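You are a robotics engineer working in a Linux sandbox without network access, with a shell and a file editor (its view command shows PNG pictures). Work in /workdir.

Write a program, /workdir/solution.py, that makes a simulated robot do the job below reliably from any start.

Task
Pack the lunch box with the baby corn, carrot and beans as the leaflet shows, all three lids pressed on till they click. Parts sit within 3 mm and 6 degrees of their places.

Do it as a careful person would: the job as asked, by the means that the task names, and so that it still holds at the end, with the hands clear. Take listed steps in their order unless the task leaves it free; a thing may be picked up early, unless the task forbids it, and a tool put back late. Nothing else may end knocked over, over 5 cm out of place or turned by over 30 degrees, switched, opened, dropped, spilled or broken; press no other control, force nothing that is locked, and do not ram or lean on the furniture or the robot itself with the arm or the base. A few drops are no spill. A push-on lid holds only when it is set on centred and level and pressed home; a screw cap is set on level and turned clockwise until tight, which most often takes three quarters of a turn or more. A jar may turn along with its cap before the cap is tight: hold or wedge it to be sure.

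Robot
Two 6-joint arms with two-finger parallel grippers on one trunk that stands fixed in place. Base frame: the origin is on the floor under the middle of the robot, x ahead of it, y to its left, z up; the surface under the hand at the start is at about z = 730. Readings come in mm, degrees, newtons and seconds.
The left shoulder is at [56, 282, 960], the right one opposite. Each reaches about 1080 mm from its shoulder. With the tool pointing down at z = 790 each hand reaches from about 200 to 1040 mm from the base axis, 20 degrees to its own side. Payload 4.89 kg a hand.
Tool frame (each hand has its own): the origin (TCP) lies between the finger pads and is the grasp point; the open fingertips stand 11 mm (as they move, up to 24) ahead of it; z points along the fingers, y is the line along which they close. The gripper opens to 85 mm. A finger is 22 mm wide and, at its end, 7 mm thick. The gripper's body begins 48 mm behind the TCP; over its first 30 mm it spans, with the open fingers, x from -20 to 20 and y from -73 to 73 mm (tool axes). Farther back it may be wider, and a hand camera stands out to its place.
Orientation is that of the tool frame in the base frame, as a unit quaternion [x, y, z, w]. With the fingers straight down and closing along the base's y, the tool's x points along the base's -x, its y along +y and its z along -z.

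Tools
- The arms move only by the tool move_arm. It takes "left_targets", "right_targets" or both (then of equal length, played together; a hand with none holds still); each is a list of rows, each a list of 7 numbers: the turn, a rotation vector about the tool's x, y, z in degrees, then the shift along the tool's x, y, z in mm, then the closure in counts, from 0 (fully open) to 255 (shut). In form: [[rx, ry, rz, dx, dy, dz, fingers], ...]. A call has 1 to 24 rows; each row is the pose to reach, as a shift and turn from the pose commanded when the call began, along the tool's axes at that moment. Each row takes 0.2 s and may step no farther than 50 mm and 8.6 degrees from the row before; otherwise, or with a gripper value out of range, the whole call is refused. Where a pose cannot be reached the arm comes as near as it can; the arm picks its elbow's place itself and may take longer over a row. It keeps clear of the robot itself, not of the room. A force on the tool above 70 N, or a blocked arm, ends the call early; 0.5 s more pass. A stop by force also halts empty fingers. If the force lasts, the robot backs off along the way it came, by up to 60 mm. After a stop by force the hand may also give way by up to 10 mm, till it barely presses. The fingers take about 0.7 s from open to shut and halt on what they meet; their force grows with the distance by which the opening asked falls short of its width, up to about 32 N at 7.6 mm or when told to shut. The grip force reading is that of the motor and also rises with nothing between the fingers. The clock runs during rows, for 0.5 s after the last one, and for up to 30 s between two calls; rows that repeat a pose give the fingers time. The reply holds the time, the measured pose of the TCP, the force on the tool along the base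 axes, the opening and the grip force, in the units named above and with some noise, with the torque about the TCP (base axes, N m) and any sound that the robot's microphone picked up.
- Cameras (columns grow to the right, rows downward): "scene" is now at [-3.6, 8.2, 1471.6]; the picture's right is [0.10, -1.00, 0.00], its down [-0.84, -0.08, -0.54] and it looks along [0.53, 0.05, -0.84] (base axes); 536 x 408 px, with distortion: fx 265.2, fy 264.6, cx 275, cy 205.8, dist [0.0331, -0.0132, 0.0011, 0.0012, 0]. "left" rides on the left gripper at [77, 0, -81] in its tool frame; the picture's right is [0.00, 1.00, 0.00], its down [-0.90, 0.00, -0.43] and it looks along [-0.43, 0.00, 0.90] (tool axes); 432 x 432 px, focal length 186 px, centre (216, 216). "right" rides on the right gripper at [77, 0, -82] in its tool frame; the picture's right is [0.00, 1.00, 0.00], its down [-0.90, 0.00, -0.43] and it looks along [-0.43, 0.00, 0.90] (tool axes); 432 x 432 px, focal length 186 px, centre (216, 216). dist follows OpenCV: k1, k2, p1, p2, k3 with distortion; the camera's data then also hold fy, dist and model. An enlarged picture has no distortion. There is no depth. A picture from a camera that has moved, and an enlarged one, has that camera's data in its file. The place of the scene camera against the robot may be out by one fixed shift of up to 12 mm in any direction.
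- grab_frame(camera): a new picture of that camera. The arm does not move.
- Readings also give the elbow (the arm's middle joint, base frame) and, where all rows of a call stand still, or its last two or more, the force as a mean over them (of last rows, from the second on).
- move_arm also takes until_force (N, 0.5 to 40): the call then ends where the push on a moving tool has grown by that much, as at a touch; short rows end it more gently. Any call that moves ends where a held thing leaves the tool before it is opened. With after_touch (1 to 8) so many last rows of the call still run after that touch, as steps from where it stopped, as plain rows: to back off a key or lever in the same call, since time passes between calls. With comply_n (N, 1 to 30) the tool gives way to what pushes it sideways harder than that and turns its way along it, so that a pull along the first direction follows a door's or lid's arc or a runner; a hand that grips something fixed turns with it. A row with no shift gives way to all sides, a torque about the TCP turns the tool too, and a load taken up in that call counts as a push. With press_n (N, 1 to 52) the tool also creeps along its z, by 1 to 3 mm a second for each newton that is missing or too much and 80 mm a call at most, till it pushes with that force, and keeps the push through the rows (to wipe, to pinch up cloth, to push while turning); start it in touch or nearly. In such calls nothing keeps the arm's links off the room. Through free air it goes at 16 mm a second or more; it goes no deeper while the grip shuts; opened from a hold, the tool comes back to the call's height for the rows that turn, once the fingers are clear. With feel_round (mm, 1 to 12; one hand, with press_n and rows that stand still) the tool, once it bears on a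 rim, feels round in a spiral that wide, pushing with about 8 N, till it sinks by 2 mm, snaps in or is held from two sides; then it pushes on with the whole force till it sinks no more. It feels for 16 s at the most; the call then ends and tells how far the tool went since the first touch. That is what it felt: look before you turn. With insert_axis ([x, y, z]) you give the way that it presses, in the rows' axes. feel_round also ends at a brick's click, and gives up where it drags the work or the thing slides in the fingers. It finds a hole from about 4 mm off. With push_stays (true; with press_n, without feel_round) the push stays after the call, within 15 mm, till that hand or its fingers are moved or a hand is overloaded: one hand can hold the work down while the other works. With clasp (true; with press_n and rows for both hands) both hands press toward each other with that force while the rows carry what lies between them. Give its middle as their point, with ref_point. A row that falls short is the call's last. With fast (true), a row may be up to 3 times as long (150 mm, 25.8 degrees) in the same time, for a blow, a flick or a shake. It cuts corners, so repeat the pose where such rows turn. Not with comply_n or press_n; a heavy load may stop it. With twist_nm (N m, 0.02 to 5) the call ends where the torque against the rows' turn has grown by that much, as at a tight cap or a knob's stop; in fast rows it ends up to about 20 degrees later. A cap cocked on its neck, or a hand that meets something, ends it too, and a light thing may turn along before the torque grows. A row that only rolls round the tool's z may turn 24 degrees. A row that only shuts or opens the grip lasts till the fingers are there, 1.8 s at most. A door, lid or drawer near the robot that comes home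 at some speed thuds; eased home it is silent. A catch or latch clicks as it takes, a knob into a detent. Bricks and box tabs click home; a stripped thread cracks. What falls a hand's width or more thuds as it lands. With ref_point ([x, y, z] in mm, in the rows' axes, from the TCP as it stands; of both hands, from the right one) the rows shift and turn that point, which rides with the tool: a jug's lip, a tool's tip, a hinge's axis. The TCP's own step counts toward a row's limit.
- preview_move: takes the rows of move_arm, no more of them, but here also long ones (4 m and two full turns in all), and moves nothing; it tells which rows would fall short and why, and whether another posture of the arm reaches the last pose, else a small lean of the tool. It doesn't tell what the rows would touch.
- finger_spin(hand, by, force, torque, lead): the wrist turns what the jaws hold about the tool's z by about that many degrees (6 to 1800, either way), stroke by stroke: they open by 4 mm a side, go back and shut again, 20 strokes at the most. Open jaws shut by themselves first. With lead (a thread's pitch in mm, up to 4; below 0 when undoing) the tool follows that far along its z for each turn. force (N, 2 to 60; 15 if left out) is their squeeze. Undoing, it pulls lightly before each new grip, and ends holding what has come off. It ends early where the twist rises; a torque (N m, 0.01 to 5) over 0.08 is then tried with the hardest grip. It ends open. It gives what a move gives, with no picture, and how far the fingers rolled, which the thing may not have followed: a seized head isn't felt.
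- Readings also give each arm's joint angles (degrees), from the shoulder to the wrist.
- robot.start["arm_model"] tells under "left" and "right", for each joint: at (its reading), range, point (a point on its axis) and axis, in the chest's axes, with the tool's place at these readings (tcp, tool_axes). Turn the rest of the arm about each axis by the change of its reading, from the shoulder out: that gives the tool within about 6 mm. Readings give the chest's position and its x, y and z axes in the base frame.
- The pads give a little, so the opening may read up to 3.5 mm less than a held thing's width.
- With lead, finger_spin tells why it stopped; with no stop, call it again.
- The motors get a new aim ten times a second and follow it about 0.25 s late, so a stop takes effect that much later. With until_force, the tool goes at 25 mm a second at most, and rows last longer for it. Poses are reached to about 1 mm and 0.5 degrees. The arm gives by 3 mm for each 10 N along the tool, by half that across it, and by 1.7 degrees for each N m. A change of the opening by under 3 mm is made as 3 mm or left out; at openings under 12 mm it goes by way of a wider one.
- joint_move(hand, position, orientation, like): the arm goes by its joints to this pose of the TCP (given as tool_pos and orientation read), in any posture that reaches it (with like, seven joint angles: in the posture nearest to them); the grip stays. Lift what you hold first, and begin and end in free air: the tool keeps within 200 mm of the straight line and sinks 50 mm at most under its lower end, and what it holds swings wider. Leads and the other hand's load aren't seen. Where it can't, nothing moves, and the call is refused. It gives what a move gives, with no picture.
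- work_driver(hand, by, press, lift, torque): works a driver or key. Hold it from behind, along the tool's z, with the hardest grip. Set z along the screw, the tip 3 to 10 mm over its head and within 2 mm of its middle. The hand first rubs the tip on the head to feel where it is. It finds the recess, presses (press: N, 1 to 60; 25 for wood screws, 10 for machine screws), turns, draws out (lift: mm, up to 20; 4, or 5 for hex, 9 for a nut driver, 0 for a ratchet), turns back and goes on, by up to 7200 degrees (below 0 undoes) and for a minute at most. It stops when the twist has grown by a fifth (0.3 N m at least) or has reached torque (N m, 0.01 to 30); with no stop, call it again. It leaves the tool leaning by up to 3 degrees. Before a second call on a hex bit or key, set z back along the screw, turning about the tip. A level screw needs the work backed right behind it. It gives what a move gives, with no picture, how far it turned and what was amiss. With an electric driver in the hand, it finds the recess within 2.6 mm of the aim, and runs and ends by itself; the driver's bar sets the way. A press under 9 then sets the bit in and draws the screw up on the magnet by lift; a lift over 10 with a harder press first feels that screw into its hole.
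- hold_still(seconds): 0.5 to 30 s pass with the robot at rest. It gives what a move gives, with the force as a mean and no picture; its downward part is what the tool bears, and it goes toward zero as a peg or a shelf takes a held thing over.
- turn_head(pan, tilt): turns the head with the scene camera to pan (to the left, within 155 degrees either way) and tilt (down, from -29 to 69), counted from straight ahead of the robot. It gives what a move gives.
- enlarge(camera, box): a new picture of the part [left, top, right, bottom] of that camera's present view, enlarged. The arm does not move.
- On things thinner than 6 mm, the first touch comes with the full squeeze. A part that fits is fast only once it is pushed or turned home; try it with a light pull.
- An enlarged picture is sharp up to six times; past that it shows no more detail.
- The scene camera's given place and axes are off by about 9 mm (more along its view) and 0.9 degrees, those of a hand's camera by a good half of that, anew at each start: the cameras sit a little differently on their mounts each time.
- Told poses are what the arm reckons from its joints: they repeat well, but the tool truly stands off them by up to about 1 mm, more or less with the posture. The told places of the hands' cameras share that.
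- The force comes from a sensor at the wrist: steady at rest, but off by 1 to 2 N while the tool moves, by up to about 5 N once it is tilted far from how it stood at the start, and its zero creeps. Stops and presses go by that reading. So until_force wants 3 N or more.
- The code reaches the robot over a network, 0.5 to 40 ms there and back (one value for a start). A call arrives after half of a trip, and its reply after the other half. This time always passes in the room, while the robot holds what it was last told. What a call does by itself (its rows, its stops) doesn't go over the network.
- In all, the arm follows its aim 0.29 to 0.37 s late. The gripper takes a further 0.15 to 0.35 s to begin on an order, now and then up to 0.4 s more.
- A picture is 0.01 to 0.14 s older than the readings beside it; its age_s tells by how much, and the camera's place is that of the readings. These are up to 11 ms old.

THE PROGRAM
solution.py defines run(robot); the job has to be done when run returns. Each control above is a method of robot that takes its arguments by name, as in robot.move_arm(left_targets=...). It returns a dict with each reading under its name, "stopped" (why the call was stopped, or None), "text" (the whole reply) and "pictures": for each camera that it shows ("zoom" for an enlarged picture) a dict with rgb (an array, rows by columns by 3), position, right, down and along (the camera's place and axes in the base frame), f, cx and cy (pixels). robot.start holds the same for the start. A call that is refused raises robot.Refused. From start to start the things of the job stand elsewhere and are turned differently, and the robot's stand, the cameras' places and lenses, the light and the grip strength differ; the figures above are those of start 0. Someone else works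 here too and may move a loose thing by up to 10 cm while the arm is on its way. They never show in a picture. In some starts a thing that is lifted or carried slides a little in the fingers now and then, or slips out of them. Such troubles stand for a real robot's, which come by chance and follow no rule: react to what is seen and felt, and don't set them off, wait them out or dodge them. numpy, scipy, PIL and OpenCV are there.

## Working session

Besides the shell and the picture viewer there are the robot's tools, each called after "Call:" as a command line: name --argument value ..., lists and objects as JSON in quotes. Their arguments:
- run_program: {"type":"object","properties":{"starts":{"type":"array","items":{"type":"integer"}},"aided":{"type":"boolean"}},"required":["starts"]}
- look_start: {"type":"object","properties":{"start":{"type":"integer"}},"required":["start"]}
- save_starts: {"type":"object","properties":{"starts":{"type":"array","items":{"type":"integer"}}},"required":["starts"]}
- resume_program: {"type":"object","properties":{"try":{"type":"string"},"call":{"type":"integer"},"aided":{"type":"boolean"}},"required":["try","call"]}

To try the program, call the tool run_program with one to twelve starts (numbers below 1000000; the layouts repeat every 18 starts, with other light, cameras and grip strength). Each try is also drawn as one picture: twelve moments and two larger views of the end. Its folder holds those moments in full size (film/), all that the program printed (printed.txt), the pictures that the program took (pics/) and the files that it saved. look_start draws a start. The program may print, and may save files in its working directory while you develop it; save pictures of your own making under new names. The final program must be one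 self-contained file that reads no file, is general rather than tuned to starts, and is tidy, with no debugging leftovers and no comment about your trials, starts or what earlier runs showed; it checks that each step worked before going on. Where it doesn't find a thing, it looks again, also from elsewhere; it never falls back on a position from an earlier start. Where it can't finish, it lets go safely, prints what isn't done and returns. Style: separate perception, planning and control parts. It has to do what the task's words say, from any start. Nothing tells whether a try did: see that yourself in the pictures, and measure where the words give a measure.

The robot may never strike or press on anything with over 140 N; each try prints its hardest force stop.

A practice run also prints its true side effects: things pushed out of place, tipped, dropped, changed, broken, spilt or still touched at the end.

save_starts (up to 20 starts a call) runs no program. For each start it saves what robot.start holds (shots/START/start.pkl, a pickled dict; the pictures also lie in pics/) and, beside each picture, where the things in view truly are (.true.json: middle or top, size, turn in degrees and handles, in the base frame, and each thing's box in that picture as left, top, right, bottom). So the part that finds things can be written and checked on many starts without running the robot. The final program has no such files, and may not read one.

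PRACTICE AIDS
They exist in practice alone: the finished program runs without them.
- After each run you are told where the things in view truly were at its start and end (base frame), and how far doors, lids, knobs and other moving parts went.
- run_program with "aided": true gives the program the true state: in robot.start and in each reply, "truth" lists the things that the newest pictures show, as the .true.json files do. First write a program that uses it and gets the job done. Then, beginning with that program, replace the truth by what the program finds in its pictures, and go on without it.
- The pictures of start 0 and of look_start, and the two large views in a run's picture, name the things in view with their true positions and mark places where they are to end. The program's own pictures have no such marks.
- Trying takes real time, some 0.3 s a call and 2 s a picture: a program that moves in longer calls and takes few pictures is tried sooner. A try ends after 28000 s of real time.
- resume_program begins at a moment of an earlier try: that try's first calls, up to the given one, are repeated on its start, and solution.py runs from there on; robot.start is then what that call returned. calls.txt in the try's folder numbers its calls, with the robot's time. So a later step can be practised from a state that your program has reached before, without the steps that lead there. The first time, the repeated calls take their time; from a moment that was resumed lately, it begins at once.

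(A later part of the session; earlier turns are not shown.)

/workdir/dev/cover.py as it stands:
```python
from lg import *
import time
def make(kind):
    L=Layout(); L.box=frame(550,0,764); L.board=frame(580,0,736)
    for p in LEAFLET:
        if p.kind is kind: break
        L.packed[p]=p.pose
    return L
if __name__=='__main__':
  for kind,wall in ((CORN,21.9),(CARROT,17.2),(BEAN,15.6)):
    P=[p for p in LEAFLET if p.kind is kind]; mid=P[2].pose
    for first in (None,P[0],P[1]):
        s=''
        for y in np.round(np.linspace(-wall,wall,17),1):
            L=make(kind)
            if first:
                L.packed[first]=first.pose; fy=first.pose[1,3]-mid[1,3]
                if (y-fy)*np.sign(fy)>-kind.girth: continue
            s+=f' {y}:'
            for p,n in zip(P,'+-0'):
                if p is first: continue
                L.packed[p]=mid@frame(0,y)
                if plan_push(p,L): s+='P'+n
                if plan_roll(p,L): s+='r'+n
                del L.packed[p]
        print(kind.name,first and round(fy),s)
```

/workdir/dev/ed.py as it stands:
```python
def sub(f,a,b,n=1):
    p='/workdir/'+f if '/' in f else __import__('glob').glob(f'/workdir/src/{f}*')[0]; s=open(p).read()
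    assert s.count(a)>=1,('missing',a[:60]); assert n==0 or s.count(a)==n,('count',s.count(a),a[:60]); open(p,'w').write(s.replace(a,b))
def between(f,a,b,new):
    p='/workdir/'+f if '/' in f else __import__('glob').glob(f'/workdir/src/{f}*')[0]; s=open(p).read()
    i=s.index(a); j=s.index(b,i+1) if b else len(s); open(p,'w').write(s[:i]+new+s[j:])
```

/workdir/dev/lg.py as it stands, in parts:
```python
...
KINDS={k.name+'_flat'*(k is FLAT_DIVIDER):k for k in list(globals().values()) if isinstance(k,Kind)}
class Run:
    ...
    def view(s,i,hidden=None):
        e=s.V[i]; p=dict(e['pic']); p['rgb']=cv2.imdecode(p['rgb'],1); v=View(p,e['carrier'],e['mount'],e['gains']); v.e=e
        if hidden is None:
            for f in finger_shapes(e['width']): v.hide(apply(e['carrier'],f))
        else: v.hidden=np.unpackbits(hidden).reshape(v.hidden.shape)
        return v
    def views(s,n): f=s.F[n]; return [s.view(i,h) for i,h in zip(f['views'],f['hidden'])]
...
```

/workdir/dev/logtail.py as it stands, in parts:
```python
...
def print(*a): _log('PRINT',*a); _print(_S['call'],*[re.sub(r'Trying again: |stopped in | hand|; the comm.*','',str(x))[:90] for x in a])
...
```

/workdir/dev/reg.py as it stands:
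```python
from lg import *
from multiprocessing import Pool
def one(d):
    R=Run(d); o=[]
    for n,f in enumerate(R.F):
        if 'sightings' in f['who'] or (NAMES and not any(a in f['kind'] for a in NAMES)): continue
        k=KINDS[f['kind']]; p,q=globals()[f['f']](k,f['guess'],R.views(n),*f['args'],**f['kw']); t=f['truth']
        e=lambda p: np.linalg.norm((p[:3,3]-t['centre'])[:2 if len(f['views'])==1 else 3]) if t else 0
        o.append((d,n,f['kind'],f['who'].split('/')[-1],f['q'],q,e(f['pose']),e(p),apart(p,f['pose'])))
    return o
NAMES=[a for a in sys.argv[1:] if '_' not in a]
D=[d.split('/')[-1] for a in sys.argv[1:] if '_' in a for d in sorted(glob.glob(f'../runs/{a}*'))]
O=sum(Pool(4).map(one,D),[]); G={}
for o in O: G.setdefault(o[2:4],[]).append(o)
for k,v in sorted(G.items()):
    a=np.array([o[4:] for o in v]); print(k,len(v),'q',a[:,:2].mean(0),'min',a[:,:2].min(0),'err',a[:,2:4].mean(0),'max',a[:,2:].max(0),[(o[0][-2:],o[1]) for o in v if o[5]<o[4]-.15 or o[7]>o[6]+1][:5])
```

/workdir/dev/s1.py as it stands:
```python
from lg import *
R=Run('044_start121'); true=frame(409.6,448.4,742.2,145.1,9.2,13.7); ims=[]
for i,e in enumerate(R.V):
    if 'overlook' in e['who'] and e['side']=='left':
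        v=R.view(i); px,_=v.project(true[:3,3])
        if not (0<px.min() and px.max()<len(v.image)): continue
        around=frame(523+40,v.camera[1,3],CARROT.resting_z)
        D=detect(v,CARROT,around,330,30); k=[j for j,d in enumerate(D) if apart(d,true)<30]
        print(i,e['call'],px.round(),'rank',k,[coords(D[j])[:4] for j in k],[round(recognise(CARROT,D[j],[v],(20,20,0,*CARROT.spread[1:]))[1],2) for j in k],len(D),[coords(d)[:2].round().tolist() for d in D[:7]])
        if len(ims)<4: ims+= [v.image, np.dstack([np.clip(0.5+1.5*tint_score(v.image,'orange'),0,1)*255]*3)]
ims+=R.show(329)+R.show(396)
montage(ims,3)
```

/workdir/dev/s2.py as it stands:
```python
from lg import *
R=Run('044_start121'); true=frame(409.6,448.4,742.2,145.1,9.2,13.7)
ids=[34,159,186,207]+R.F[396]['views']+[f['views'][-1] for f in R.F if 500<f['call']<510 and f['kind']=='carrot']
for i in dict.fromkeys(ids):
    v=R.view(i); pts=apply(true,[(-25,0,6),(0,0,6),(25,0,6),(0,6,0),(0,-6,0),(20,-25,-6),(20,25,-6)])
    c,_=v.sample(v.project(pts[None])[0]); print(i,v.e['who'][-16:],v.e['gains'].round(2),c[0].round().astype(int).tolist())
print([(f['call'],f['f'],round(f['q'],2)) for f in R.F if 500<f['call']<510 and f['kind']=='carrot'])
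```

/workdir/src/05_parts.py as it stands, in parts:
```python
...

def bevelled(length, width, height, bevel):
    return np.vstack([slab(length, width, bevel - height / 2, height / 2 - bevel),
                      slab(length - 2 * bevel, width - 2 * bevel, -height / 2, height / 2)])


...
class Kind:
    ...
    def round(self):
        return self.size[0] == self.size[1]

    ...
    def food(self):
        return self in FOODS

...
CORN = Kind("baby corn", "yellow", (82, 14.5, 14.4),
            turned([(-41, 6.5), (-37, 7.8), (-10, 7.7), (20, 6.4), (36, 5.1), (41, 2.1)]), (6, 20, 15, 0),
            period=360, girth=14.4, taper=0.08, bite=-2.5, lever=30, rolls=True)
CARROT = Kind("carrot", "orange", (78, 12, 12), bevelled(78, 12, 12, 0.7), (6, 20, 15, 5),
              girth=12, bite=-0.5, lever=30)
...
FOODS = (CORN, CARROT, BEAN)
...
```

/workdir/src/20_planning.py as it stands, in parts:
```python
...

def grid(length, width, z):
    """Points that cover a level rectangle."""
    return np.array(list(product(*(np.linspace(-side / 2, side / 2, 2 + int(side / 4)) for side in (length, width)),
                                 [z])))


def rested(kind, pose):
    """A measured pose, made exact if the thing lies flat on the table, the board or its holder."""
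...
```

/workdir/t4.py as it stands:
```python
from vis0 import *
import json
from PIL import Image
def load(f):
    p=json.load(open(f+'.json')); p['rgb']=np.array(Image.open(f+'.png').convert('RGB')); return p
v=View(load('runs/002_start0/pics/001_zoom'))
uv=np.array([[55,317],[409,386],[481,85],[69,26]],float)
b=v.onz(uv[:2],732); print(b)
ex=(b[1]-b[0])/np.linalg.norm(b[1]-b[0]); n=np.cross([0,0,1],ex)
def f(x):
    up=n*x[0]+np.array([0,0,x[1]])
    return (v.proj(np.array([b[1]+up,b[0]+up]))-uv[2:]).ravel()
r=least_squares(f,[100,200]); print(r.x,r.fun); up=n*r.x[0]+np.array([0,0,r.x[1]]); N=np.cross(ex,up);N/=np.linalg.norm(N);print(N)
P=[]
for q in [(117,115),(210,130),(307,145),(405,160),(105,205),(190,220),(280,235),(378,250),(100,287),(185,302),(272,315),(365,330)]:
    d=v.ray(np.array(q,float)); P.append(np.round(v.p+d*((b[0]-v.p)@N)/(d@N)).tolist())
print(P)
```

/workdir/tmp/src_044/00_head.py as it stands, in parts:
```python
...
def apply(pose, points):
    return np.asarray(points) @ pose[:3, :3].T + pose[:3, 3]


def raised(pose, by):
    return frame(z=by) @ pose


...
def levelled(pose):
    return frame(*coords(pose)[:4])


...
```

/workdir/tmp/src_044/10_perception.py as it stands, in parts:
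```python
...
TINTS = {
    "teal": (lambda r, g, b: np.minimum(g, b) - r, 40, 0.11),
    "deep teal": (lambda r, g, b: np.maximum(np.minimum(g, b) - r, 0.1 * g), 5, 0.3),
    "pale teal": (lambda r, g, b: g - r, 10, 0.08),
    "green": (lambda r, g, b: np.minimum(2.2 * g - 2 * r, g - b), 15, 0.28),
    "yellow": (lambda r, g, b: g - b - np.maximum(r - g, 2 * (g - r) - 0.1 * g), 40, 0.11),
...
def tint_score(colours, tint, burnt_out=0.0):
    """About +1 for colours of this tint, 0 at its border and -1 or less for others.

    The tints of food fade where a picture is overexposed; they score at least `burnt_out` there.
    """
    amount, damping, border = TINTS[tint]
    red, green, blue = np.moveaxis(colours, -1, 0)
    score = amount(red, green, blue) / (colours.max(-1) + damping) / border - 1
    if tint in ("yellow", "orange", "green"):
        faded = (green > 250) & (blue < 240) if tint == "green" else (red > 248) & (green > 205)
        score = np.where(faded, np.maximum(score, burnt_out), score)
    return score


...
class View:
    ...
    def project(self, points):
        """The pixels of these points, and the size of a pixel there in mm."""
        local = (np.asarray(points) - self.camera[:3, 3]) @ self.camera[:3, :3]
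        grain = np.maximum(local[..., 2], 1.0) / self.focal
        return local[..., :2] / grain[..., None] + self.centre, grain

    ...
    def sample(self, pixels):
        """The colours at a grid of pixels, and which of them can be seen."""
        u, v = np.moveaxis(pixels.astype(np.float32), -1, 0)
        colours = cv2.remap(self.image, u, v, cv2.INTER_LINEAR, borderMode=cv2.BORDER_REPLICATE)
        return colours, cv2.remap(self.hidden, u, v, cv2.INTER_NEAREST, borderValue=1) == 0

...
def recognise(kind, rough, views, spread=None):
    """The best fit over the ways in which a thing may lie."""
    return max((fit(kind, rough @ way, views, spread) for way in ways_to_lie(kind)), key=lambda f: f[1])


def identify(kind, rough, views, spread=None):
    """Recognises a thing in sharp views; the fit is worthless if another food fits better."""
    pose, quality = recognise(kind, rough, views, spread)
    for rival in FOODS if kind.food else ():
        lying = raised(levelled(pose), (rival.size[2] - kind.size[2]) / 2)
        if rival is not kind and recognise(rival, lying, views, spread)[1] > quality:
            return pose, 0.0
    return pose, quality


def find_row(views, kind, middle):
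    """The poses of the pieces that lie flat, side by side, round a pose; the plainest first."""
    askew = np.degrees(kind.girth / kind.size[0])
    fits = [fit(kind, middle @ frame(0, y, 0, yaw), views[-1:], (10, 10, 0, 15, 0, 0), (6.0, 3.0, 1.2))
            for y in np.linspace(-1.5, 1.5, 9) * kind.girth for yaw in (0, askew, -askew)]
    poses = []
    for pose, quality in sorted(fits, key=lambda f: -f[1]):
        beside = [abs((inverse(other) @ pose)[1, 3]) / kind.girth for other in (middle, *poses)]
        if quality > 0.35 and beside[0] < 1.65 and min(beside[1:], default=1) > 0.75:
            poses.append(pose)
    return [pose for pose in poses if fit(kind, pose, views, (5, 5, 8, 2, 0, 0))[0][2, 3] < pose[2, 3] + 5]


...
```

```bash
cd /workdir && cat dev/logtail.py; cat build.sh; cat sec.sh; ls runs | tail -30; df -h /workdir | tail -1; nproc
```

```text
# ===== development logging =====
import sys as _sys, pickle as _pickle, traceback as _tb, time as _time
_L=open('log.txt','w'); _VIEWS=[]; _FITS=[]; _S={'call':0,'clock':0,'truth':None,'pic':None}
_N={'baby corn':'baby corn cob','carrot':'carrot baton','bean':'trimmed bean','chopstick':'short chopstick','box lid':'lunch box lid','box':'lunch box'}
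def _r(a,n=1): return np.round(np.asarray(a,float),n).tolist()
def _log(*a): _L.write(f"[{_S['call']} {_S['clock']:.0f}s] "+' '.join(map(str,a))+'\n'); _L.flush()
def _who(d=2):
    f=_sys._getframe(d); o=[]
    while f and f.f_code.co_name not in('run','fill','pack'):
        if not f.f_code.co_name.startswith(('<','_')) and f.f_code.co_name!='play': o.append(f.f_code.co_name)
        f=f.f_back
    return '/'.join(o[::-1])
_print=print
def print(*a): _log('PRINT',*a); _print(_S['call'],*[re.sub(r'Trying again: |stopped in | hand|; the comm.*','',str(x))[:90] for x in a])
class _Proxy:
    def __init__(s,r): s._r=r; s.start=r.start; s.Refused=r.Refused
    def __getattr__(s,n):
        def _f(**k):
            _S['call']+=1; r=getattr(s._r,n)(**k); _S['clock']=r.get('clock',_S['clock'])
            if r.get('pictures'): _S['truth']=r.get('truth'); _S['pic']=list(r['pictures'].values())[0]
            if n=='move_arm':
                h='left' if 'left_targets' in k else 'right'; ex=[x[:150] for x in r['text'].split('\n') if x.startswith('heard') or 'reach' in x]
                T=frame(*r[h+'_tool_pos']); T[:3,:3]=Rotation.from_quat(r[h+'_orientation']).as_matrix()
                _log('  ',h[0],_who(),len(k[h+'_targets']),_r(coords(T@UPRIGHT)),'F',r[h+'_ft_force'],'T',r[h+'_torque'],'w',r[h+'_gripper_width'],r[h+'_gripper_force'],(r['stopped'] or '')[:75],*ex)
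            elif n=='preview_move' and 'every row is in' not in r['text']: _log('   preview',r['text'][:150].replace('\n',' '))
            return r
        return _f
_view=Arm.view
def _v(s,points=None):
    v=_view(s,points); v.id=len(_VIEWS); v.truth=_S['truth']; p=dict(_S['pic']); p['rgb']=cv2.imencode('.png',p['rgb'],[cv2.IMWRITE_PNG_COMPRESSION,1])[1]
    _VIEWS.append(dict(pic=p,carrier=v.carrier,mount=s.mount,told=s.told_mount,gains=s.gains,width=s.width,truth=v.truth,who=_who(),call=_S['call'],side=s.side,held=s.held and (s.held.kind.name,s.held.pose))); return v
Arm.view=_v
def _wrap(name):
    f=globals()[name]
    def _g(kind,guess,views,*a,**k):
        p,q=f(kind,guess,views,*a,**k); w=_who()
        if 'recognise' in w or 'identify' in w or ('find_row' in w and len(a)>1) or not hasattr(views[0],'id'): return p,q
        T=[t for t in views[-1].truth or [] if t['name']==_N.get(kind.name,kind.name)]; t=min(T,key=lambda t:np.linalg.norm(p[:3,3]-t['centre'])) if T else None
        _FITS.append(dict(f=name,kind=kind.name+'_flat'*(kind is FLAT_DIVIDER),guess=guess,views=[v.id for v in views],hidden=[np.packbits(v.hidden) for v in views],args=a,kw=k,pose=p,q=q,who=w,truth=t,call=_S['call']))
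        if ('sightings' not in w or q>.55) and 'find_row' not in w: _log(name,f'#{len(_FITS)-1}',w,kind.name,_r(coords(p)),'d',_r(coords(inverse(guess)@p)),'q',round(float(q),2),*(['ERR',_r(p[:3,3]-t['centre']),t['yaw'],t['tilt']] if t else []))
        return p,q
    globals()[name]=_g
_wrap('fit'); _wrap('recognise'); _wrap('identify')
_cal=calibrate
def calibrate(views,mount,box):
    m,b,q=_cal(views,mount,box); _log('CAL',_r(coords(inverse(mount)@m),2),_r(coords(b),2),round(q,2)); return m,b,q
_settle=Arm.settle
def _st(s,goal,*a):
    c=_S['call']; m=coords(inverse(goal)@s.pose); _settle(s,goal,*a); _log('SETTLE',_S['call']-c,_r(m,2),_r(coords(inverse(goal)@s.pose),2))
Arm.settle=_st
_note=Scout.note
def _nt(s,kind,found):
    _note(s,kind,found); _log('NOTE',kind.name,[_r(coords(t.pose)[:4],0) for t in s.layout.lying(kind)],'of',[(_r(t.pose[:2,3],0),round(float(t.quality),2)) for t in sorted(found,key=lambda f:-f.quality)])
Scout.note=_nt
_cg=Packer.choose_grasp
def _c(s,arm,thing,place):
    g=_cg(s,arm,thing,place); _log('GRASP',thing.kind.name,_r(coords(thing.pose)),'hold',_r(coords(hold_of(thing,g.hand))),g.opening,round(g.cost,1)); return g
Packer.choose_grasp=_c
_fill=Packer.fill
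def _fl(s,place):
    _log('=====',place.kind.name,_r(coords(place.pose)[:4])); r=_fill(s,place)
    _log('PLACED',place.kind.name,place in s.layout.packed and _r(coords(s.layout.error(place))))
Packer.fill=_fl
_pn=plan_nudge
def plan_nudge(kind,layout,fussy):
    k=_pn(kind,layout,fussy); T=[t for t in _S['truth'] or [] if t['name']==_N.get(kind.name) and apart(frame(*t['centre']),layout.middle(kind))<40]
    _log('ROW',kind.name,f'v{len(_VIEWS)-1}',[_r(coords(layout.error(p))[[0,1,3]]) for p in layout.filled(kind)],'true',[(_r(apply(inverse(layout.middle(kind)),t['centre'])),t['yaw'],t['tilt']) for t in T],*([('ROLL' if k.bears else 'PUSH'),k.opening,_r(coords(k.start)),_r(coords(k.end))] if k else [])); return k
_pr=plan_release
def plan_release(hand,*a):
    p=_pr(hand,*a); _log('RELEASE',_r([*(p[:3,3]-hand[:3,3]),coords(p)[4]])); return p
_run=run
def run(robot):
    try: _run(_Proxy(robot))
    except Exception: _log(_tb.format_exc()); _print(_tb.format_exc()[-400:])
    finally: _pickle.dump(dict(views=_VIEWS,fits=_FITS),open('log.pkl','wb')); _log('END cpu',_time.process_time())
#!/bin/bash
# build.sh [dev tails...]
cd /workdir; cat src/*.py "$@" > solution.py && python -m py_compile solution.py && wc -l solution.py
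#!/bin/bash
# sec.sh run from to : log lines for calls from..to, compact
awk -v a=$2 -v b=$3 '{n=substr($1,2)+0; if(n>=a&&n<=b)print}' /workdir/runs/$1/log.txt | sed -E 's/ [0-9]+s\]/]/; s/stopped in row ([0-9]+) \([a-z]+ hand\): the force on the tool changed.*/TOUCH\1/; s/-0\.0\b/0/g; s/\.0\b//g; s/, /,/g; s/  +/ /g; s/(fetch|put|finish)\///; s/\/move//' | cut -c1-${4:-170}
039_start3
039_start4
039_start5
039_start6
039_start7
040_start6
041_start6
042_start6
043_start0
043_start1
043_start2
043_start3
043_start4
043_start5
043_start6
043_start7
043_start8
043_start9
044_start112
044_start113
044_start114
044_start115
044_start116
044_start117
044_start118
044_start119
044_start120
044_start121
044_start122
044_start123
/dev/vda        252G   13G   69G  16% /
2
```

```bash
cd /workdir/dev && python s1.py 2>&1 | cut -c1-260; python s2.py | cut -c1-260
```

```text
34 52 [267. 114.] rank [1] [array([426.5 , 431.56, 748.  , 160.  ])] [np.float64(0.17)] 2 [[512.0, 352.0], [426.0, 432.0]]
159 396 [177. 176.] rank [0] [array([422.  , 431.76, 748.  , 155.  ])] [np.float64(0.22)] 1 [[422.0, 432.0]]
186 443 [268. 112.] rank [0] [array([426.5 , 431.27, 748.  , 160.  ])] [np.float64(0.2)] 1 [[426.0, 431.0]]
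207 470 [174. 176.] rank [0] [array([422.  , 434.11, 748.  , 160.  ])] [np.float64(0.24)] 1 [[422.0, 434.0]]
34 survey/overlook [0.83 0.97 1.22] [[228, 243, 245], [228, 245, 253], [229, 250, 255], [150, 80, 38], [226, 240, 250], [179, 191, 215], [162, 174, 192]]
159 /search/overlook [0.83 0.97 1.22] [[242, 228, 196], [241, 232, 211], [240, 243, 232], [171, 96, 45], [240, 230, 210], [195, 206, 229], [169, 180, 201]]
186 /search/overlook [0.83 0.97 1.22] [[239, 255, 255], [241, 255, 255], [243, 255, 255], [158, 83, 35], [243, 255, 255], [193, 204, 227], [173, 184, 207]]
207 /search/overlook [0.83 0.97 1.22] [[232, 219, 191], [231, 227, 207], [225, 227, 219], [159, 83, 36], [228, 218, 200], [187, 199, 218], [160, 171, 190]]
209 search/sightings [0.83 0.97 1.22] [[246, 234, 202], [245, 235, 213], [248, 251, 243], [173, 92, 41], [248, 237, 216], [206, 219, 242], [173, 185, 204]]
232 ct/sight/matches [0.83 0.97 1.22] [[241, 236, 217], [244, 255, 255], [243, 255, 255], [145, 74, 27], [243, 252, 253], [196, 207, 231], [152, 163, 186]]
233 ct/sight/matches [0.83 0.97 1.22] [[232, 225, 208], [233, 244, 247], [233, 255, 255], [137, 71, 26], [233, 243, 245], [186, 195, 220], [144, 155, 178]]
234 fetch/inspect [0.83 0.97 1.22] [[240, 224, 199], [239, 232, 216], [238, 230, 213], [151, 95, 71], [240, 232, 214], [186, 196, 220], [164, 178, 199]]
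[(504, 'identify', 0.0), (505, 'identify', np.float64(0.74)), (508, 'fit', np.float64(0.88)), (508, 'recognise', np.float64(0.8))]
```

View /workdir/tmp/a.png

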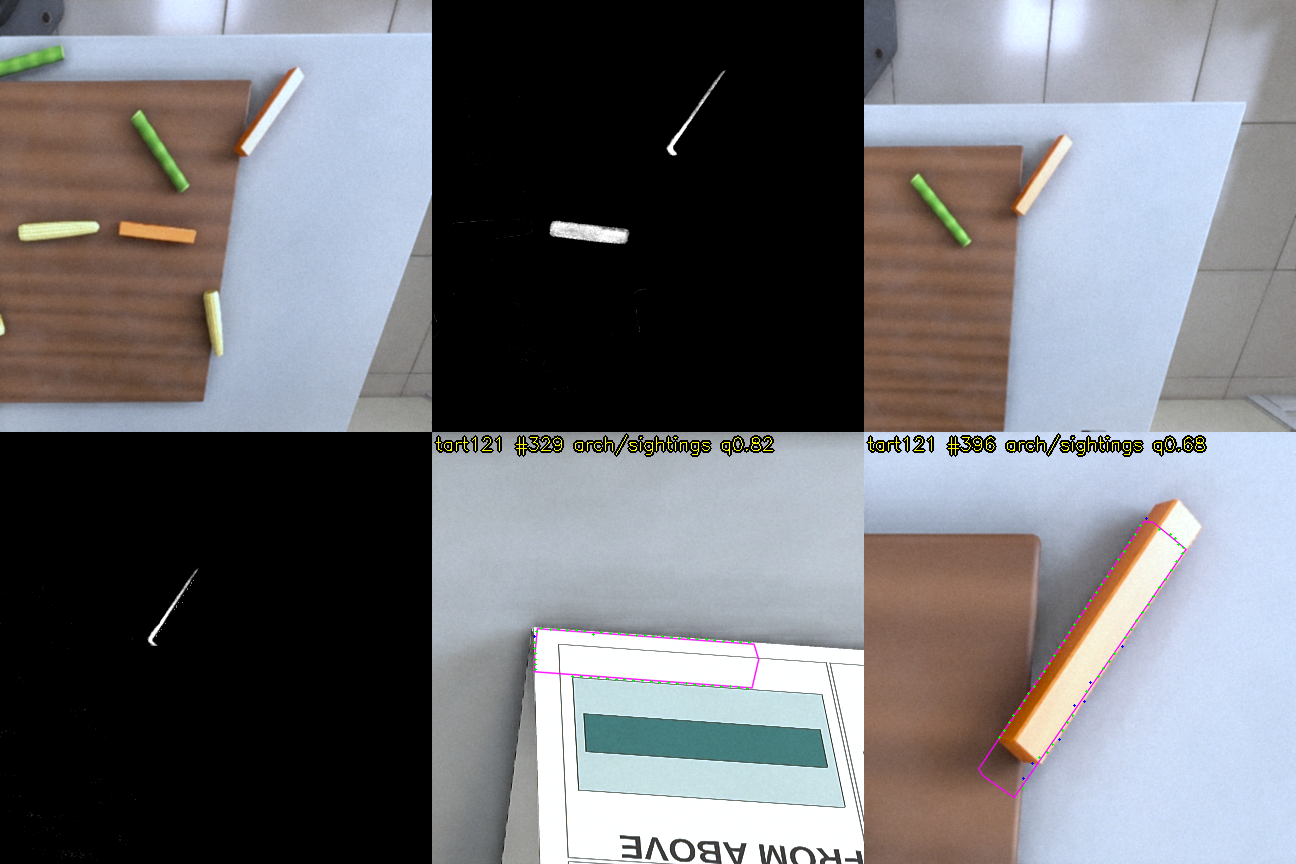

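```bash
cd /workdir/dev && cat > e45.py <<'EOF'
from ed import *
sub('10','''    The tints of food fade where a picture is overexposed; they score at least `burnt_out` there.
''','''    The tints of food fade in glare; they score at least `burnt_out` where a picture is overexposed.
''')
sub('10','''    if tint in ("yellow", "orange", "green"):
        faded = (green > 250) & (blue < 240) if tint == "green" else (red > 248) & (green > 205)
        score = np.where(faded, np.maximum(score, burnt_out), score)
    return score
''','''    if tint == "orange":
        return np.maximum(score, burnt_out + np.minimum(np.minimum(red - 248, green - 205), 0) / 50)
    if tint in ("yellow", "green"):
        faded = (green > 250) & (blue < 240) if tint == "green" else (red > 248) & (green > 205)
        return np.where(faded, np.maximum(score, burnt_out), score)
    return score
''')
EOF
python e45.py; python s1.py | cut -c1-200; time python reg.py 044_ carrot
```

```text
34 52 [267. 114.] rank [1] [array([426.5 , 431.56, 748.  , 160.  ])] [np.float64(0.63)] 2 [[512.0, 352.0], [426.0, 432.0]]
159 396 [177. 176.] rank [0] [array([413.  , 443.76, 748.  , 145.  ])] [np.float64(0.97)] 1 [[413.0, 444.0]]
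186 443 [268. 112.] rank [0] [array([414.5 , 441.77, 748.  , 145.  ])] [np.float64(0.97)] 1 [[414.0, 442.0]]
207 470 [174. 176.] rank [0] [array([422.  , 434.11, 748.  , 160.  ])] [np.float64(0.67)] 1 [[422.0, 434.0]]
('carrot', 'check_hold') 126 q [0.92 0.95] min [0.33 0.44] err [0. 0.] max [0.   0.   1.37] [('21', 441), ('21', 442)]
('carrot', 'find_row') 125 q [0.98 0.98] min [0.36 0.37] err [0. 0.] max [0.  0.  0.1] []
('carrot', 'inspect') 94 q [0.88 0.88] min [0. 0.] err [0. 0.] max [0.   0.   6.56] [('21', 345)]
('carrot', 'matches') 61 q [0.75 0.78] min [0. 0.] err [0. 0.] max [ 0.    0.   11.63] [('21', 287), ('21', 290)]
real	0m8.685s
user	0m14.674s
sys	0m1.031s
```

```bash
cd /workdir/dev && cat t4.py; cat util.py | head -60; ls ../runs | sed 's/_.*//' | uniq -c | tr '\n' ' '
```

```text
from cover import *
L=make(DIVIDER); L.box=frame(623,30,764); L.board=frame(653,30,736); L.holders=[(frame(747,y,757.5,90),DIVIDER.holder) for y in (105,-45)]
for k,p in [(FLAT_DIVIDER,frame(708,-44,743.8,107)),(FLAT_DIVIDER,frame(695,30,743.8,90)),(FLAT_DIVIDER,frame(731.3,-41.6,751.2,90,0,-29.3)),(FLAT_DIVIDER,frame(718,-30,743.8,73)),(FLAT_DIVIDER,frame(707,70,743.8,96.5)),(FLAT_DIVIDER,frame(623,50,747.8,10)),(FLAT_DIVIDER,frame(623,112,747.8,0)),(FLAT_DIVIDER,frame(655,50,747.8,90)),(BEAN,frame(471.9,219,735,99.5)),(BEAN,frame(477.5,219,735,90)),(CARROT,frame(563,30,748,90))]:
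    th=Thing(k,p); t=time.time(); g=plan_grasps(th,L,L.obstacles()); print(k.name,len(g),g and (coords(hold_of(th,g[0].hand)),g[0].opening))
    s=plan_shove(th,L); print('  ',s and (coords(s.start),coords(s.end)),round(time.time()-t,1))
import pickle, numpy as np, cv2, glob, sys
from PIL import Image
def grid(ims,cols,out='/workdir/tmp/a.png',scale=1):
    ims=[np.dstack([i]*3) if i.ndim==2 else i for i in ims]; ims=[np.clip(i,0,255).astype(np.uint8) for i in ims]
    h=max(i.shape[0] for i in ims); w=max(i.shape[1] for i in ims)
    ims=[np.pad(i,((0,h-i.shape[0]),(0,w-i.shape[1]),(0,0))) for i in ims]
    while len(ims)%cols: ims.append(ims[0]*0)
    M=np.vstack([np.hstack(ims[i:i+cols]) for i in range(0,len(ims),cols)])
    if scale!=1: M=cv2.resize(M,None,fx=scale,fy=scale,interpolation=cv2.INTER_AREA if scale<1 else cv2.INTER_CUBIC)
    Image.fromarray(M).save(out)
def load(d): return pickle.load(open(f'/workdir/runs/{d}/log.pkl','rb'))
def src(g,*names):
    for f in sorted(glob.glob('/workdir/src/*.py')):
        if not names or any(n in f for n in names): exec(compile(open(f).read(),f,'exec'),g)
def overlay(g,v,kind,pose,txt=''):
    im=np.clip(v.image,0,255).astype(np.uint8).copy(); im[v.hidden>0]=im[v.hidden>0]//2+np.uint8([0,0,60])
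    px=v.project(g['apply'](pose,kind.shape))[0]; cv2.polylines(im,[cv2.convexHull(np.clip(px*16,-3e5,3e5).astype(np.int32))],True,(255,0,255),1,cv2.LINE_AA,4)
    t=g['Trace'](v,kind,pose,1.2)
    for p,m in zip(t.pixels,t.misses(pose)): cv2.circle(im,tuple(int(round(a)) for a in p),1,(0,255,0) if abs(m)<2.5 else (0,0,255),-1)
    cv2.putText(im,txt,(3,18),0,.6,(0,0,0),4); cv2.putText(im,txt,(3,18),0,.6,(255,255,0),1); return im
      1 002       1 003       1 004       1 005       1 006       1 007       1 008       1 009       1 010       1 011       1 012       1 013       6 014       1 015       2 016       4 017       1 018       1 019       1 020       1 021       1 022       5 023       4 024       1 025      10 026       1 027       4 028       4 029      11 030       5 031       8 032       8 033       6 034      12 035       1 036       1 037       1 038       8 039       1 040       1 041       1 042      10 043      12 044 
```

```bash
cd /workdir/dev && cat > e46.py <<'EOF'
from ed import *
g='''def grid(length, width, z):
    """Points that cover a level rectangle."""
    return np.array(list(product(*(np.linspace(-side / 2, side / 2, 2 + int(side / 4)) for side in (length, width)),
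                                 [z])))


'''
sub('20',g,'')
sub('05','''def bevelled(''','''def grid(length, width, z):
    """Points that cover a level rectangle."""
    xs, ys = (np.linspace(-side / 2, side / 2, 2 + int(side / 4)) for side in (length, width))
    return np.array(list(product(xs, ys, [z])))


def bevelled(''')
between('10','def identify(','def find_row','''def tinted_share(view, kind, pose):
    """How much of a thing truly shows its tint, and not just glare."""
    length, width, height = 0.75 * np.array(kind.size)
    points = apply(pose, [grid(length, width, z) for z in np.linspace(-0.5, 0.5, 4) * height])
    colours, seen = view.sample(view.project(points)[0])
    return (seen & (tint_score(colours, kind.tint) > 0)).sum() / max(seen.sum(), 1)


def identify(kind, rough, views, spread=None):
    """Recognises a thing in sharp views. Food has to show its tint and fit better than other food."""
    pose, quality = recognise(kind, rough, views, spread)
    if kind.food and tinted_share(views[0], kind, pose) < 0.08:
        return pose, 0.0
    for rival in FOODS if kind.food else ():
        lying = raised(levelled(pose), (rival.size[2] - kind.size[2]) / 2)
        if rival is not kind and recognise(rival, lying, views, spread)[1] > quality:
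            return pose, 0.0
    return pose, quality


''')
EOF
python e46.py
cat > s3.py <<'EOF'
from lg import *
from multiprocessing import Pool
def one(d):
    R=Run(d); o=[]
    for n,f in enumerate(R.F):
        k=KINDS.get(f['kind'])
        if f['f']!='identify' or not k.food: continue
        V=R.views(n); p,q0=recognise(k,f['guess'],V,*f['args']); s=tinted_share(V[0],k,p); q=identify(k,f['guess'],V,*f['args'])[1]
        o.append((d[:3]+d[9:],n,k.name,f['who'].split('/')[-1],round(float(f['q']),2),round(float(q0),2),round(float(q),2),round(float(s),2)))
    return o
D=[d.split('/')[-1] for a in sys.argv[1:] for d in sorted(glob.glob(f'../runs/{a}*'))]
O=sum(Pool(2).map(one,D),[]); print(len(O))
for o in O:
    if (max(o[4],o[5])>.55 and o[7]<.35 and (o[4]>.4 or o[6]>.4)) or abs(o[4]-o[6])>.2 and max(o[4],o[6])>.5: print(*o)
EOF
time python s3.py 044_ 035_ 033_
```

```text
1110
044112 83 baby corn sightings 0.97 0.97 0.97 0.23
044112 95 baby corn sightings 0.55 0.55 0.0 0.08
044112 99 carrot sightings 0.98 1.0 1.0 0.21
044112 192 baby corn matches 1.0 1.0 1.0 0.32
044112 205 carrot matches 1.0 1.0 1.0 0.15
044112 234 carrot sightings 0.53 0.45 0.0 0.0
044113 20 baby corn sightings 0.65 0.65 0.0 0.28
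044113 90 baby corn sightings 0.57 0.57 0.0 0.55
044113 96 carrot sightings 0.97 0.96 0.96 0.14
044113 98 carrot sightings 0.96 0.89 0.0 0.02
044113 205 baby corn matches 1.0 1.0 1.0 0.3
044113 242 carrot matches 0.99 0.98 0.98 0.14
044113 260 carrot matches 1.0 0.98 0.98 0.25
044114 114 baby corn sightings 0.58 0.58 0.0 0.32
044114 116 carrot sightings 0.98 1.0 1.0 0.16
044114 118 carrot sightings 1.0 1.0 0.0 0.0
044114 124 carrot sightings 0.99 1.0 0.0 0.0
044114 237 carrot matches 1.0 1.0 1.0 0.19
044114 251 carrot matches 1.0 1.0 1.0 0.18
044114 263 carrot matches 1.0 1.0 1.0 0.24
044115 28 carrot sightings 1.0 1.0 0.0 0.04
044115 139 carrot sightings 1.0 1.0 1.0 0.12
044115 239 carrot matches 1.0 1.0 1.0 0.12
044115 253 carrot matches 1.0 1.0 1.0 0.25
044116 29 carrot sightings 1.0 1.0 1.0 0.23
044116 127 baby corn sightings 0.7 0.7 0.0 0.2
044116 133 carrot sightings 0.95 1.0 1.0 0.18
044117 104 carrot sightings 1.0 1.0 0.0 0.03
044117 230 carrot matches 0.98 1.0 1.0 0.32
044117 256 carrot matches 1.0 1.0 1.0 0.21
044119 99 baby corn sightings 0.81 0.81 0.81 0.28
044119 111 carrot sightings 1.0 1.0 1.0 0.12
044119 122 carrot sightings 0.97 1.0 0.0 0.06
044119 136 bean sightings 0.97 0.97 0.0 0.0
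044119 144 carrot sightings 0.97 1.0 0.0 0.06
044119 146 carrot sightings 0.64 0.63 0.0 0.36
044119 246 carrot matches 1.0 1.0 1.0 0.14
044119 265 carrot matches 0.0 1.0 1.0 0.19
044119 266 carrot matches 1.0 1.0 1.0 0.19
044119 279 carrot sightings 0.9 0.88 0.88 0.1
044119 294 carrot matches 0.96 0.94 0.0 0.0
044119 297 carrot matches 0.99 1.0 1.0 0.12
044121 32 carrot sightings 0.62 0.65 0.0 0.0
044121 112 baby corn sightings 0.98 0.98 0.98 0.16
044121 118 baby corn sightings 0.85 0.85 0.85 0.18
044121 127 carrot sightings 0.88 0.91 0.0 0.0
044121 130 carrot sightings 1.0 1.0 1.0 0.3
044121 182 baby corn matches 0.99 0.99 0.99 0.22
044121 250 carrot matches 1.0 1.0 1.0 0.19
044121 273 carrot sightings 0.58 0.55 0.0 0.0
044121 275 carrot sightings 0.72 0.7 0.0 0.0
044121 278 carrot sightings 0.67 0.66 0.0 0.0
044121 280 carrot matches 0.71 0.7 0.0 0.0
044121 287 carrot matches 0.72 0.54 0.0 0.0
044121 290 carrot matches 0.59 0.47 0.0 0.0
044121 294 carrot matches 0.62 0.62 0.0 0.0
044121 300 carrot matches 0.67 0.6 0.0 0.0
044121 304 carrot sightings 0.57 0.63 0.0 0.0
044121 320 carrot sightings 0.59 0.56 0.0 0.0
044121 329 carrot sightings 0.82 0.71 0.0 0.0
044121 344 carrot matches 0.68 0.68 0.0 0.0
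044121 371 carrot sightings 0.58 0.55 0.0 0.0
044121 375 carrot sightings 0.53 0.5 0.0 0.0
044121 377 carrot sightings 0.67 0.69 0.0 0.0
044121 390 carrot sightings 0.56 0.37 0.0 0.0
044121 396 carrot sightings 0.68 0.98 0.98 0.31
044121 420 carrot sightings 0.59 0.55 0.0 0.0
044121 424 carrot sightings 0.64 0.52 0.0 0.0
044121 433 carrot sightings 0.59 0.64 0.0 0.0
044122 21 baby corn sightings 0.55 0.55 0.0 0.07
044123 20 baby corn sightings 0.0 0.57 0.57 0.12
044123 34 carrot sightings 0.9 0.87 0.0 0.0
044123 128 carrot sightings 1.0 1.0 0.0 0.06
044123 130 carrot sightings 0.99 0.97 0.97 0.16
044123 138 carrot sightings 0.97 0.94 0.94 0.26
044123 195 baby corn matches 1.0 1.0 1.0 0.29
044123 255 baby corn sightings 0.65 0.65 0.0 0.03
044123 260 baby corn sightings 0.6 0.6 0.0 0.0
044123 284 carrot matches 0.0 1.0 1.0 0.12
044123 285 carrot matches 0.97 1.0 1.0 0.12
044123 311 carrot matches 0.96 0.96 0.0 0.05
035101 103 carrot sightings 1.0 1.0 1.0 0.17
035101 180 carrot sight 0.99 1.0 1.0 0.2
035101 194 carrot sight 0.98 1.0 1.0 0.19
035102 22 baby corn sightings 0.62 0.62 0.0 0.39
035102 99 baby corn sightings 1.0 1.0 1.0 0.23
035102 111 baby corn sightings 0.57 0.57 0.0 0.14
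035102 120 carrot sightings 0.93 0.99 0.0 0.0
035103 104 carrot sightings 1.0 1.0 0.0 0.0
035103 178 carrot sight 0.98 1.0 1.0 0.19
035104 94 carrot sightings 0.95 1.0 0.0 0.06
035104 96 carrot sightings 1.0 0.98 0.98 0.3
035104 131 baby corn sight 0.59 0.59 0.0 0.53
035104 165 baby corn sightings 0.59 0.59 0.59 0.31
035105 106 carrot sightings 0.97 1.0 1.0 0.15
035105 241 carrot sight 1.0 1.0 1.0 0.23
035106 111 carrot sightings 0.99 1.0 1.0 0.16
035106 194 carrot sight 1.0 1.0 1.0 0.2
035106 205 carrot sight 1.0 1.0 1.0 0.19
035106 215 carrot sight 0.98 1.0 1.0 0.24
035107 23 baby corn sightings 0.7 0.7 0.7 0.22
035107 102 carrot sightings 0.96 1.0 0.0 0.0
035107 106 carrot sightings 0.99 1.0 1.0 0.14
035107 121 bean sightings 0.95 0.95 0.0 0.0
035107 293 baby corn sightings 0.59 0.59 0.59 0.23
035107 329 baby corn sightings 0.58 0.58 0.58 0.32
035107 338 baby corn sightings 0.64 0.64 0.64 0.21
035107 340 baby corn sightings 0.62 0.62 0.0 0.07
035107 342 baby corn sightings 0.57 0.57 0.57 0.25
035107 354 carrot sight 1.0 1.0 1.0 0.15
035107 365 carrot sight 1.0 1.0 1.0 0.19
035107 382 carrot sightings 1.0 1.0 1.0 0.28
035107 390 carrot sight 0.98 1.0 1.0 0.16
035108 104 carrot sightings 0.89 1.0 0.0 0.0
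035108 106 carrot sightings 1.0 1.0 1.0 0.25
035109 22 baby corn sightings 0.62 0.62 0.62 0.29
035109 201 carrot sight 0.98 1.0 1.0 0.15
035109 211 carrot sight 0.99 1.0 1.0 0.3
035111 107 carrot sightings 1.0 1.0 0.0 0.0
035111 109 carrot sightings 1.0 1.0 0.0 0.07
035111 185 carrot sight 1.0 1.0 1.0 0.14
035111 195 carrot sight 1.0 1.0 1.0 0.18
03318 18 baby corn sightings 0.53 0.53 0.0 0.11
03318 25 carrot sightings 1.0 1.0 0.0 0.05
03318 98 baby corn sightings 0.99 0.99 0.99 0.33
03318 114 carrot sightings 0.96 0.91 0.91 0.16
03318 123 carrot sightings 0.99 1.0 1.0 0.1
03318 223 carrot sight 0.99 0.98 0.98 0.23
03319 114 baby corn sightings 0.54 0.54 0.0 0.32
03321 118 carrot sightings 1.0 1.0 0.0 0.07
03321 197 carrot sight 0.99 1.0 1.0 0.19
03321 230 carrot sight 1.0 1.0 1.0 0.14
03321 251 carrot sightings 0.67 0.68 0.0 0.0
03321 266 carrot sightings 1.0 1.0 0.0 0.0
03321 276 carrot sight 0.99 1.0 1.0 0.12
03322 26 carrot sightings 0.55 0.59 0.0 0.01
03324 111 carrot sightings 0.92 0.99 0.99 0.11
03324 113 carrot sightings 0.59 0.71 0.0 0.06
03324 116 carrot sightings 1.0 0.99 0.0 0.0
03324 202 carrot sight 0.94 1.0 1.0 0.12
03324 212 carrot sight 0.92 0.98 0.98 0.16
03325 26 carrot sightings 0.62 0.62 0.0 0.01
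03325 102 baby corn sightings 1.0 1.0 1.0 0.22
03325 168 baby corn sight 1.0 1.0 1.0 0.29
03325 201 baby corn sight 0.98 0.98 0.98 0.26
03325 297 baby corn sightings 0.61 0.61 0.61 0.24
03325 299 baby corn sightings 0.61 0.61 0.0 0.0
03325 304 baby corn sightings 0.65 0.65 0.0 0.03
03325 314 baby corn sightings 0.52 0.52 0.0 0.07
03325 348 baby corn sight 1.0 1.0 1.0 0.26
03325 359 baby corn sight 0.98 0.98 0.98 0.25
03325 370 baby corn sight 0.98 0.98 0.98 0.24
03326 25 baby corn sightings 0.55 0.55 0.0 0.26
03326 141 carrot sightings 1.0 1.0 1.0 0.3
03326 220 carrot sight 0.99 0.99 0.99 0.27
real	1m4.098s
user	2m0.459s
sys	0m1.418s
```

```bash
cd /workdir/dev && python lg.py 044_start114 118 124 044_start119 136 294 044_start123 34 044_start121 127 32 280 033_start21 266 251 035_start107 121 033_start24 116
```

```text
(no output)
```

View /workdir/tmp/a.png

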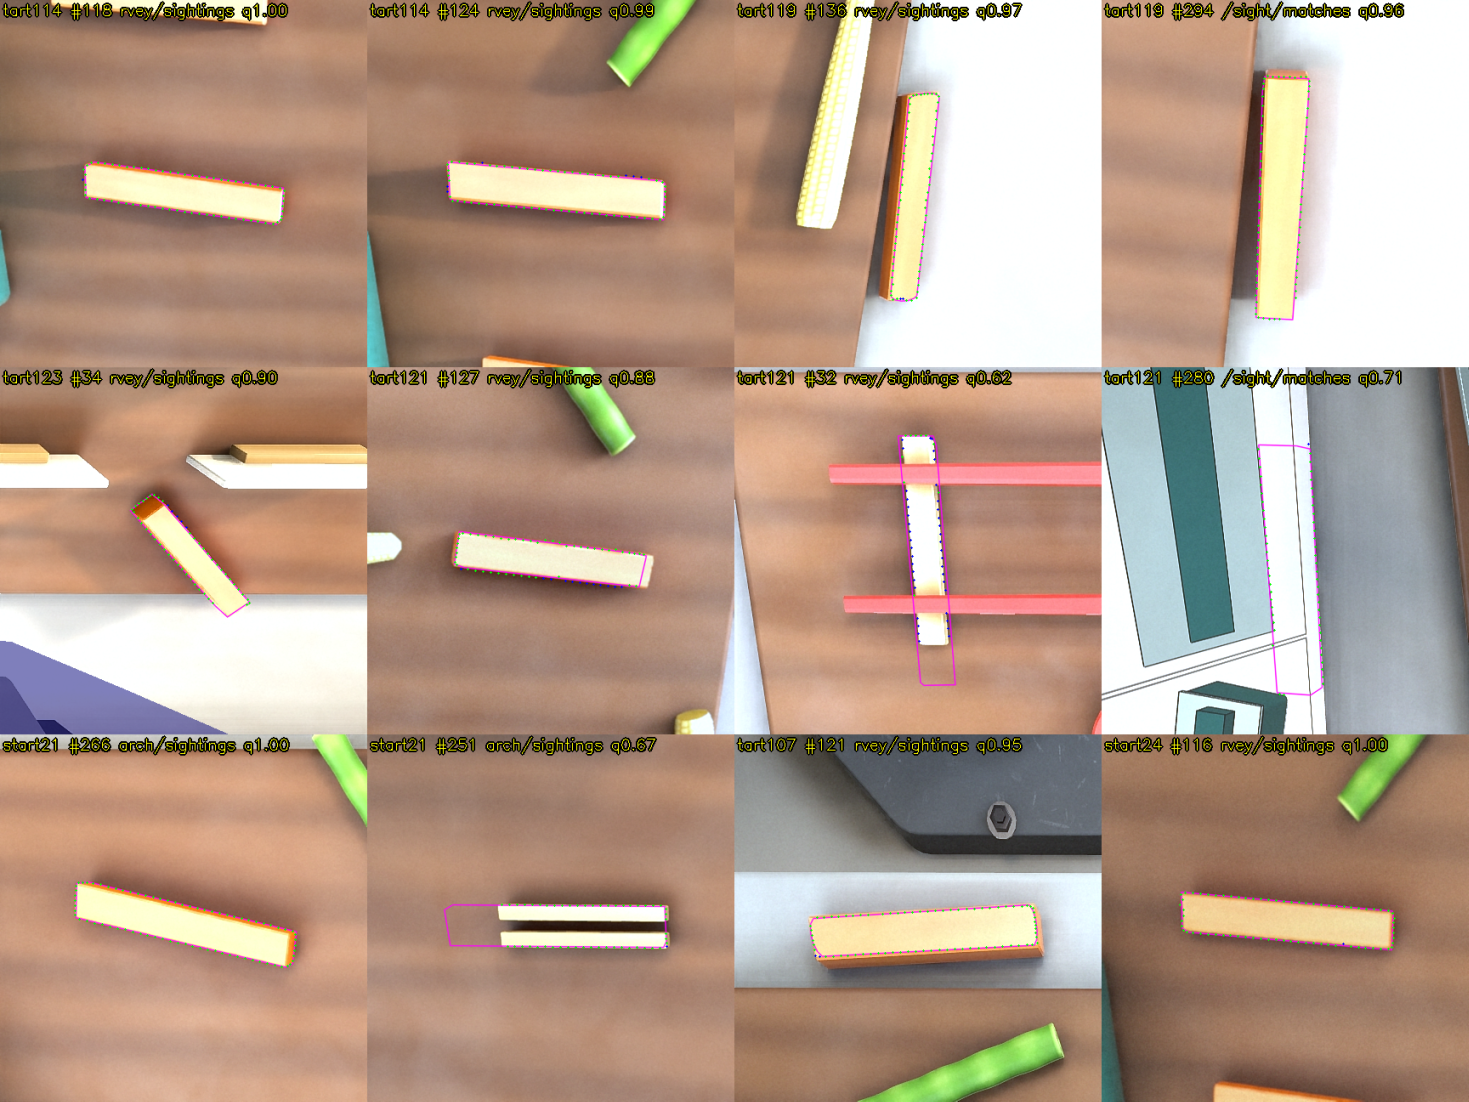

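```bash
cd /workdir && diff -r tmp/src_044 src | head -80; cd dev && cat > s4.py <<'EOF'
from lg import *
from multiprocessing import Pool
def stat(view,kind,pose):
    length, width, height = 0.75 * np.array(kind.size)
    points = apply(pose, [grid(length, width, z) for z in np.linspace(-0.5, 0.5, 4) * height])
    c, seen = view.sample(view.project(points)[0]); c=c[seen]
    if not len(c): return 0,0
    amount,damping,border=TINTS[kind.tint]; a=amount(*c.T)/(c.max(-1)+damping)/border
    return np.percentile(a,50),np.percentile(a,85)
def one(d):
    R=Run(d); o=[]
    for n,f in enumerate(R.F):
        k=KINDS.get(f['kind'])
        if f['f']!='identify' or not k.food: continue
        V=R.views(n); p,q0=recognise(k,f['guess'],V,*f['args'])
        o.append((d,n,k.name,f['who'].split('/')[-1],round(float(f['q']),2),round(float(q0),2),*np.round(np.array(stat(V[0],k,p),float),2).tolist()))
    return o
D=[d.split('/')[-1] for a in sys.argv[1:] for d in sorted(glob.glob(f'../runs/{a}*'))]
O=sum(Pool(2).map(one,D),[]); pickle.dump(O,open('../tmp/s4.pkl','wb'))
for k in FOODS:
    print(k.name); A=sorted([o for o in O if o[2]==k.name and o[5]>.55 and o[4]>.4],key=lambda o:o[7])
    print(' '.join(f"{o[0][:3]}_{o[0][9:]}#{o[1]}:q{o[5]}/{o[7]}" for o in A[:42 if k is CARROT else 20 if k is CORN else 6]))
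EOF
python s4.py 044_ 035_ 033_
```

```text
diff -r tmp/src_044/05_parts.py src/05_parts.py
18a19,24
> def grid(length, width, z):
>     """Points that cover a level rectangle."""
>     xs, ys = (np.linspace(-side / 2, side / 2, 2 + int(side / 4)) for side in (length, width))
>     return np.array(list(product(xs, ys, [z])))
> 
> 
diff -r tmp/src_044/10_perception.py src/10_perception.py
25c25
<     The tints of food fade where a picture is overexposed; they score at least `burnt_out` there.
---
>     The tints of food fade in glare; they score at least `burnt_out` where a picture is overexposed.
30c30,32
<     if tint in ("yellow", "orange", "green"):
---
>     if tint == "orange":
>         return np.maximum(score, burnt_out + np.minimum(np.minimum(red - 248, green - 205), 0) / 50)
>     if tint in ("yellow", "green"):
32c34
<         score = np.where(faded, np.maximum(score, burnt_out), score)
---
>         return np.where(faded, np.maximum(score, burnt_out), score)
270a273,280
> def tinted_share(view, kind, pose):
>     """How much of a thing truly shows its tint, and not just glare."""
>     length, width, height = 0.75 * np.array(kind.size)
>     points = apply(pose, [grid(length, width, z) for z in np.linspace(-0.5, 0.5, 4) * height])
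>     colours, seen = view.sample(view.project(points)[0])
>     return (seen & (tint_score(colours, kind.tint) > 0)).sum() / max(seen.sum(), 1)
> 
> 
272c282
<     """Recognises a thing in sharp views; the fit is worthless if another food fits better."""
---
>     """Recognises a thing in sharp views. Food has to show its tint and fit better than other food."""
273a284,285
>     if kind.food and tinted_share(views[0], kind, pose) < 0.08:
>         return pose, 0.0
diff -r tmp/src_044/20_planning.py src/20_planning.py
141,146d140
< def grid(length, width, z):
<     """Points that cover a level rectangle."""
<     return np.array(list(product(*(np.linspace(-side / 2, side / 2, 2 + int(side / 4)) for side in (length, width)),
<                                  [z])))
< 
< 
baby corn
033_25#299:q0.61/0.17 044_123#260:q0.6/0.36 033_25#304:q0.65/0.56 044_123#255:q0.65/0.66 035_107#340:q0.62/0.93 035_102#111:q0.57/0.95 044_116#127:q0.7/1.04 044_121#112:q0.98/1.05 035_107#338:q0.64/1.05 044_123#249:q0.59/1.06 035_107#23:q0.7/1.06 044_123#247:q0.57/1.07 035_107#293:q0.59/1.09 044_113#20:q0.65/1.12 035_109#22:q0.62/1.14 035_107#342:q0.57/1.16 035_102#22:q0.62/1.18 035_107#329:q0.58/1.18 044_114#114:q0.58/1.23 033_25#297:q0.61/1.26
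carrot
044_121#377:q0.69/-0.04 044_121#275:q0.7/-0.02 044_119#111:q1.0/0.0 044_119#122:q1.0/0.0 044_121#278:q0.66/0.0 044_121#280:q0.7/-0.0 044_121#294:q0.62/0.0 044_121#300:q0.6/0.0 044_121#320:q0.56/0.0 044_121#329:q0.71/0.0 044_121#344:q0.68/0.0 044_121#433:q0.64/0.0 044_123#128:q1.0/0.0 044_123#311:q0.96/0.0 035_102#120:q0.99/0.0 035_107#102:q1.0/0.0 033_21#266:q1.0/0.0 044_123#285:q1.0/0.04 044_123#34:q0.87/0.09 044_119#294:q0.94/0.1 044_119#144:q1.0/0.12 044_114#118:q1.0/0.14 044_121#127:q0.91/0.17 044_114#124:q1.0/0.2 044_113#98:q0.89/0.25 033_21#276:q1.0/0.3 044_121#32:q0.65/0.36 033_21#251:q0.68/0.46 044_115#139:q1.0/0.5 044_121#304:q0.63/0.53 033_24#113:q0.71/0.64 033_24#116:q0.99/0.69 033_18#123:q1.0/0.7 044_115#28:q1.0/0.71 044_115#239:q1.0/0.71 044_117#104:q1.0/0.71 035_108#104:q1.0/0.71 033_21#118:q1.0/0.72 033_25#26:q0.62/0.72 033_24#111:q0.99/0.74 033_22#26:q0.59/0.75 044_113#96:q0.96/0.77
bean
035_107#121:q0.95/0.43 044_119#136:q0.97/0.63 044_121#37:q0.98/1.73 044_121#451:q0.97/1.81 044_122#26:q1.0/1.83 033_25#129:q1.0/1.84
```

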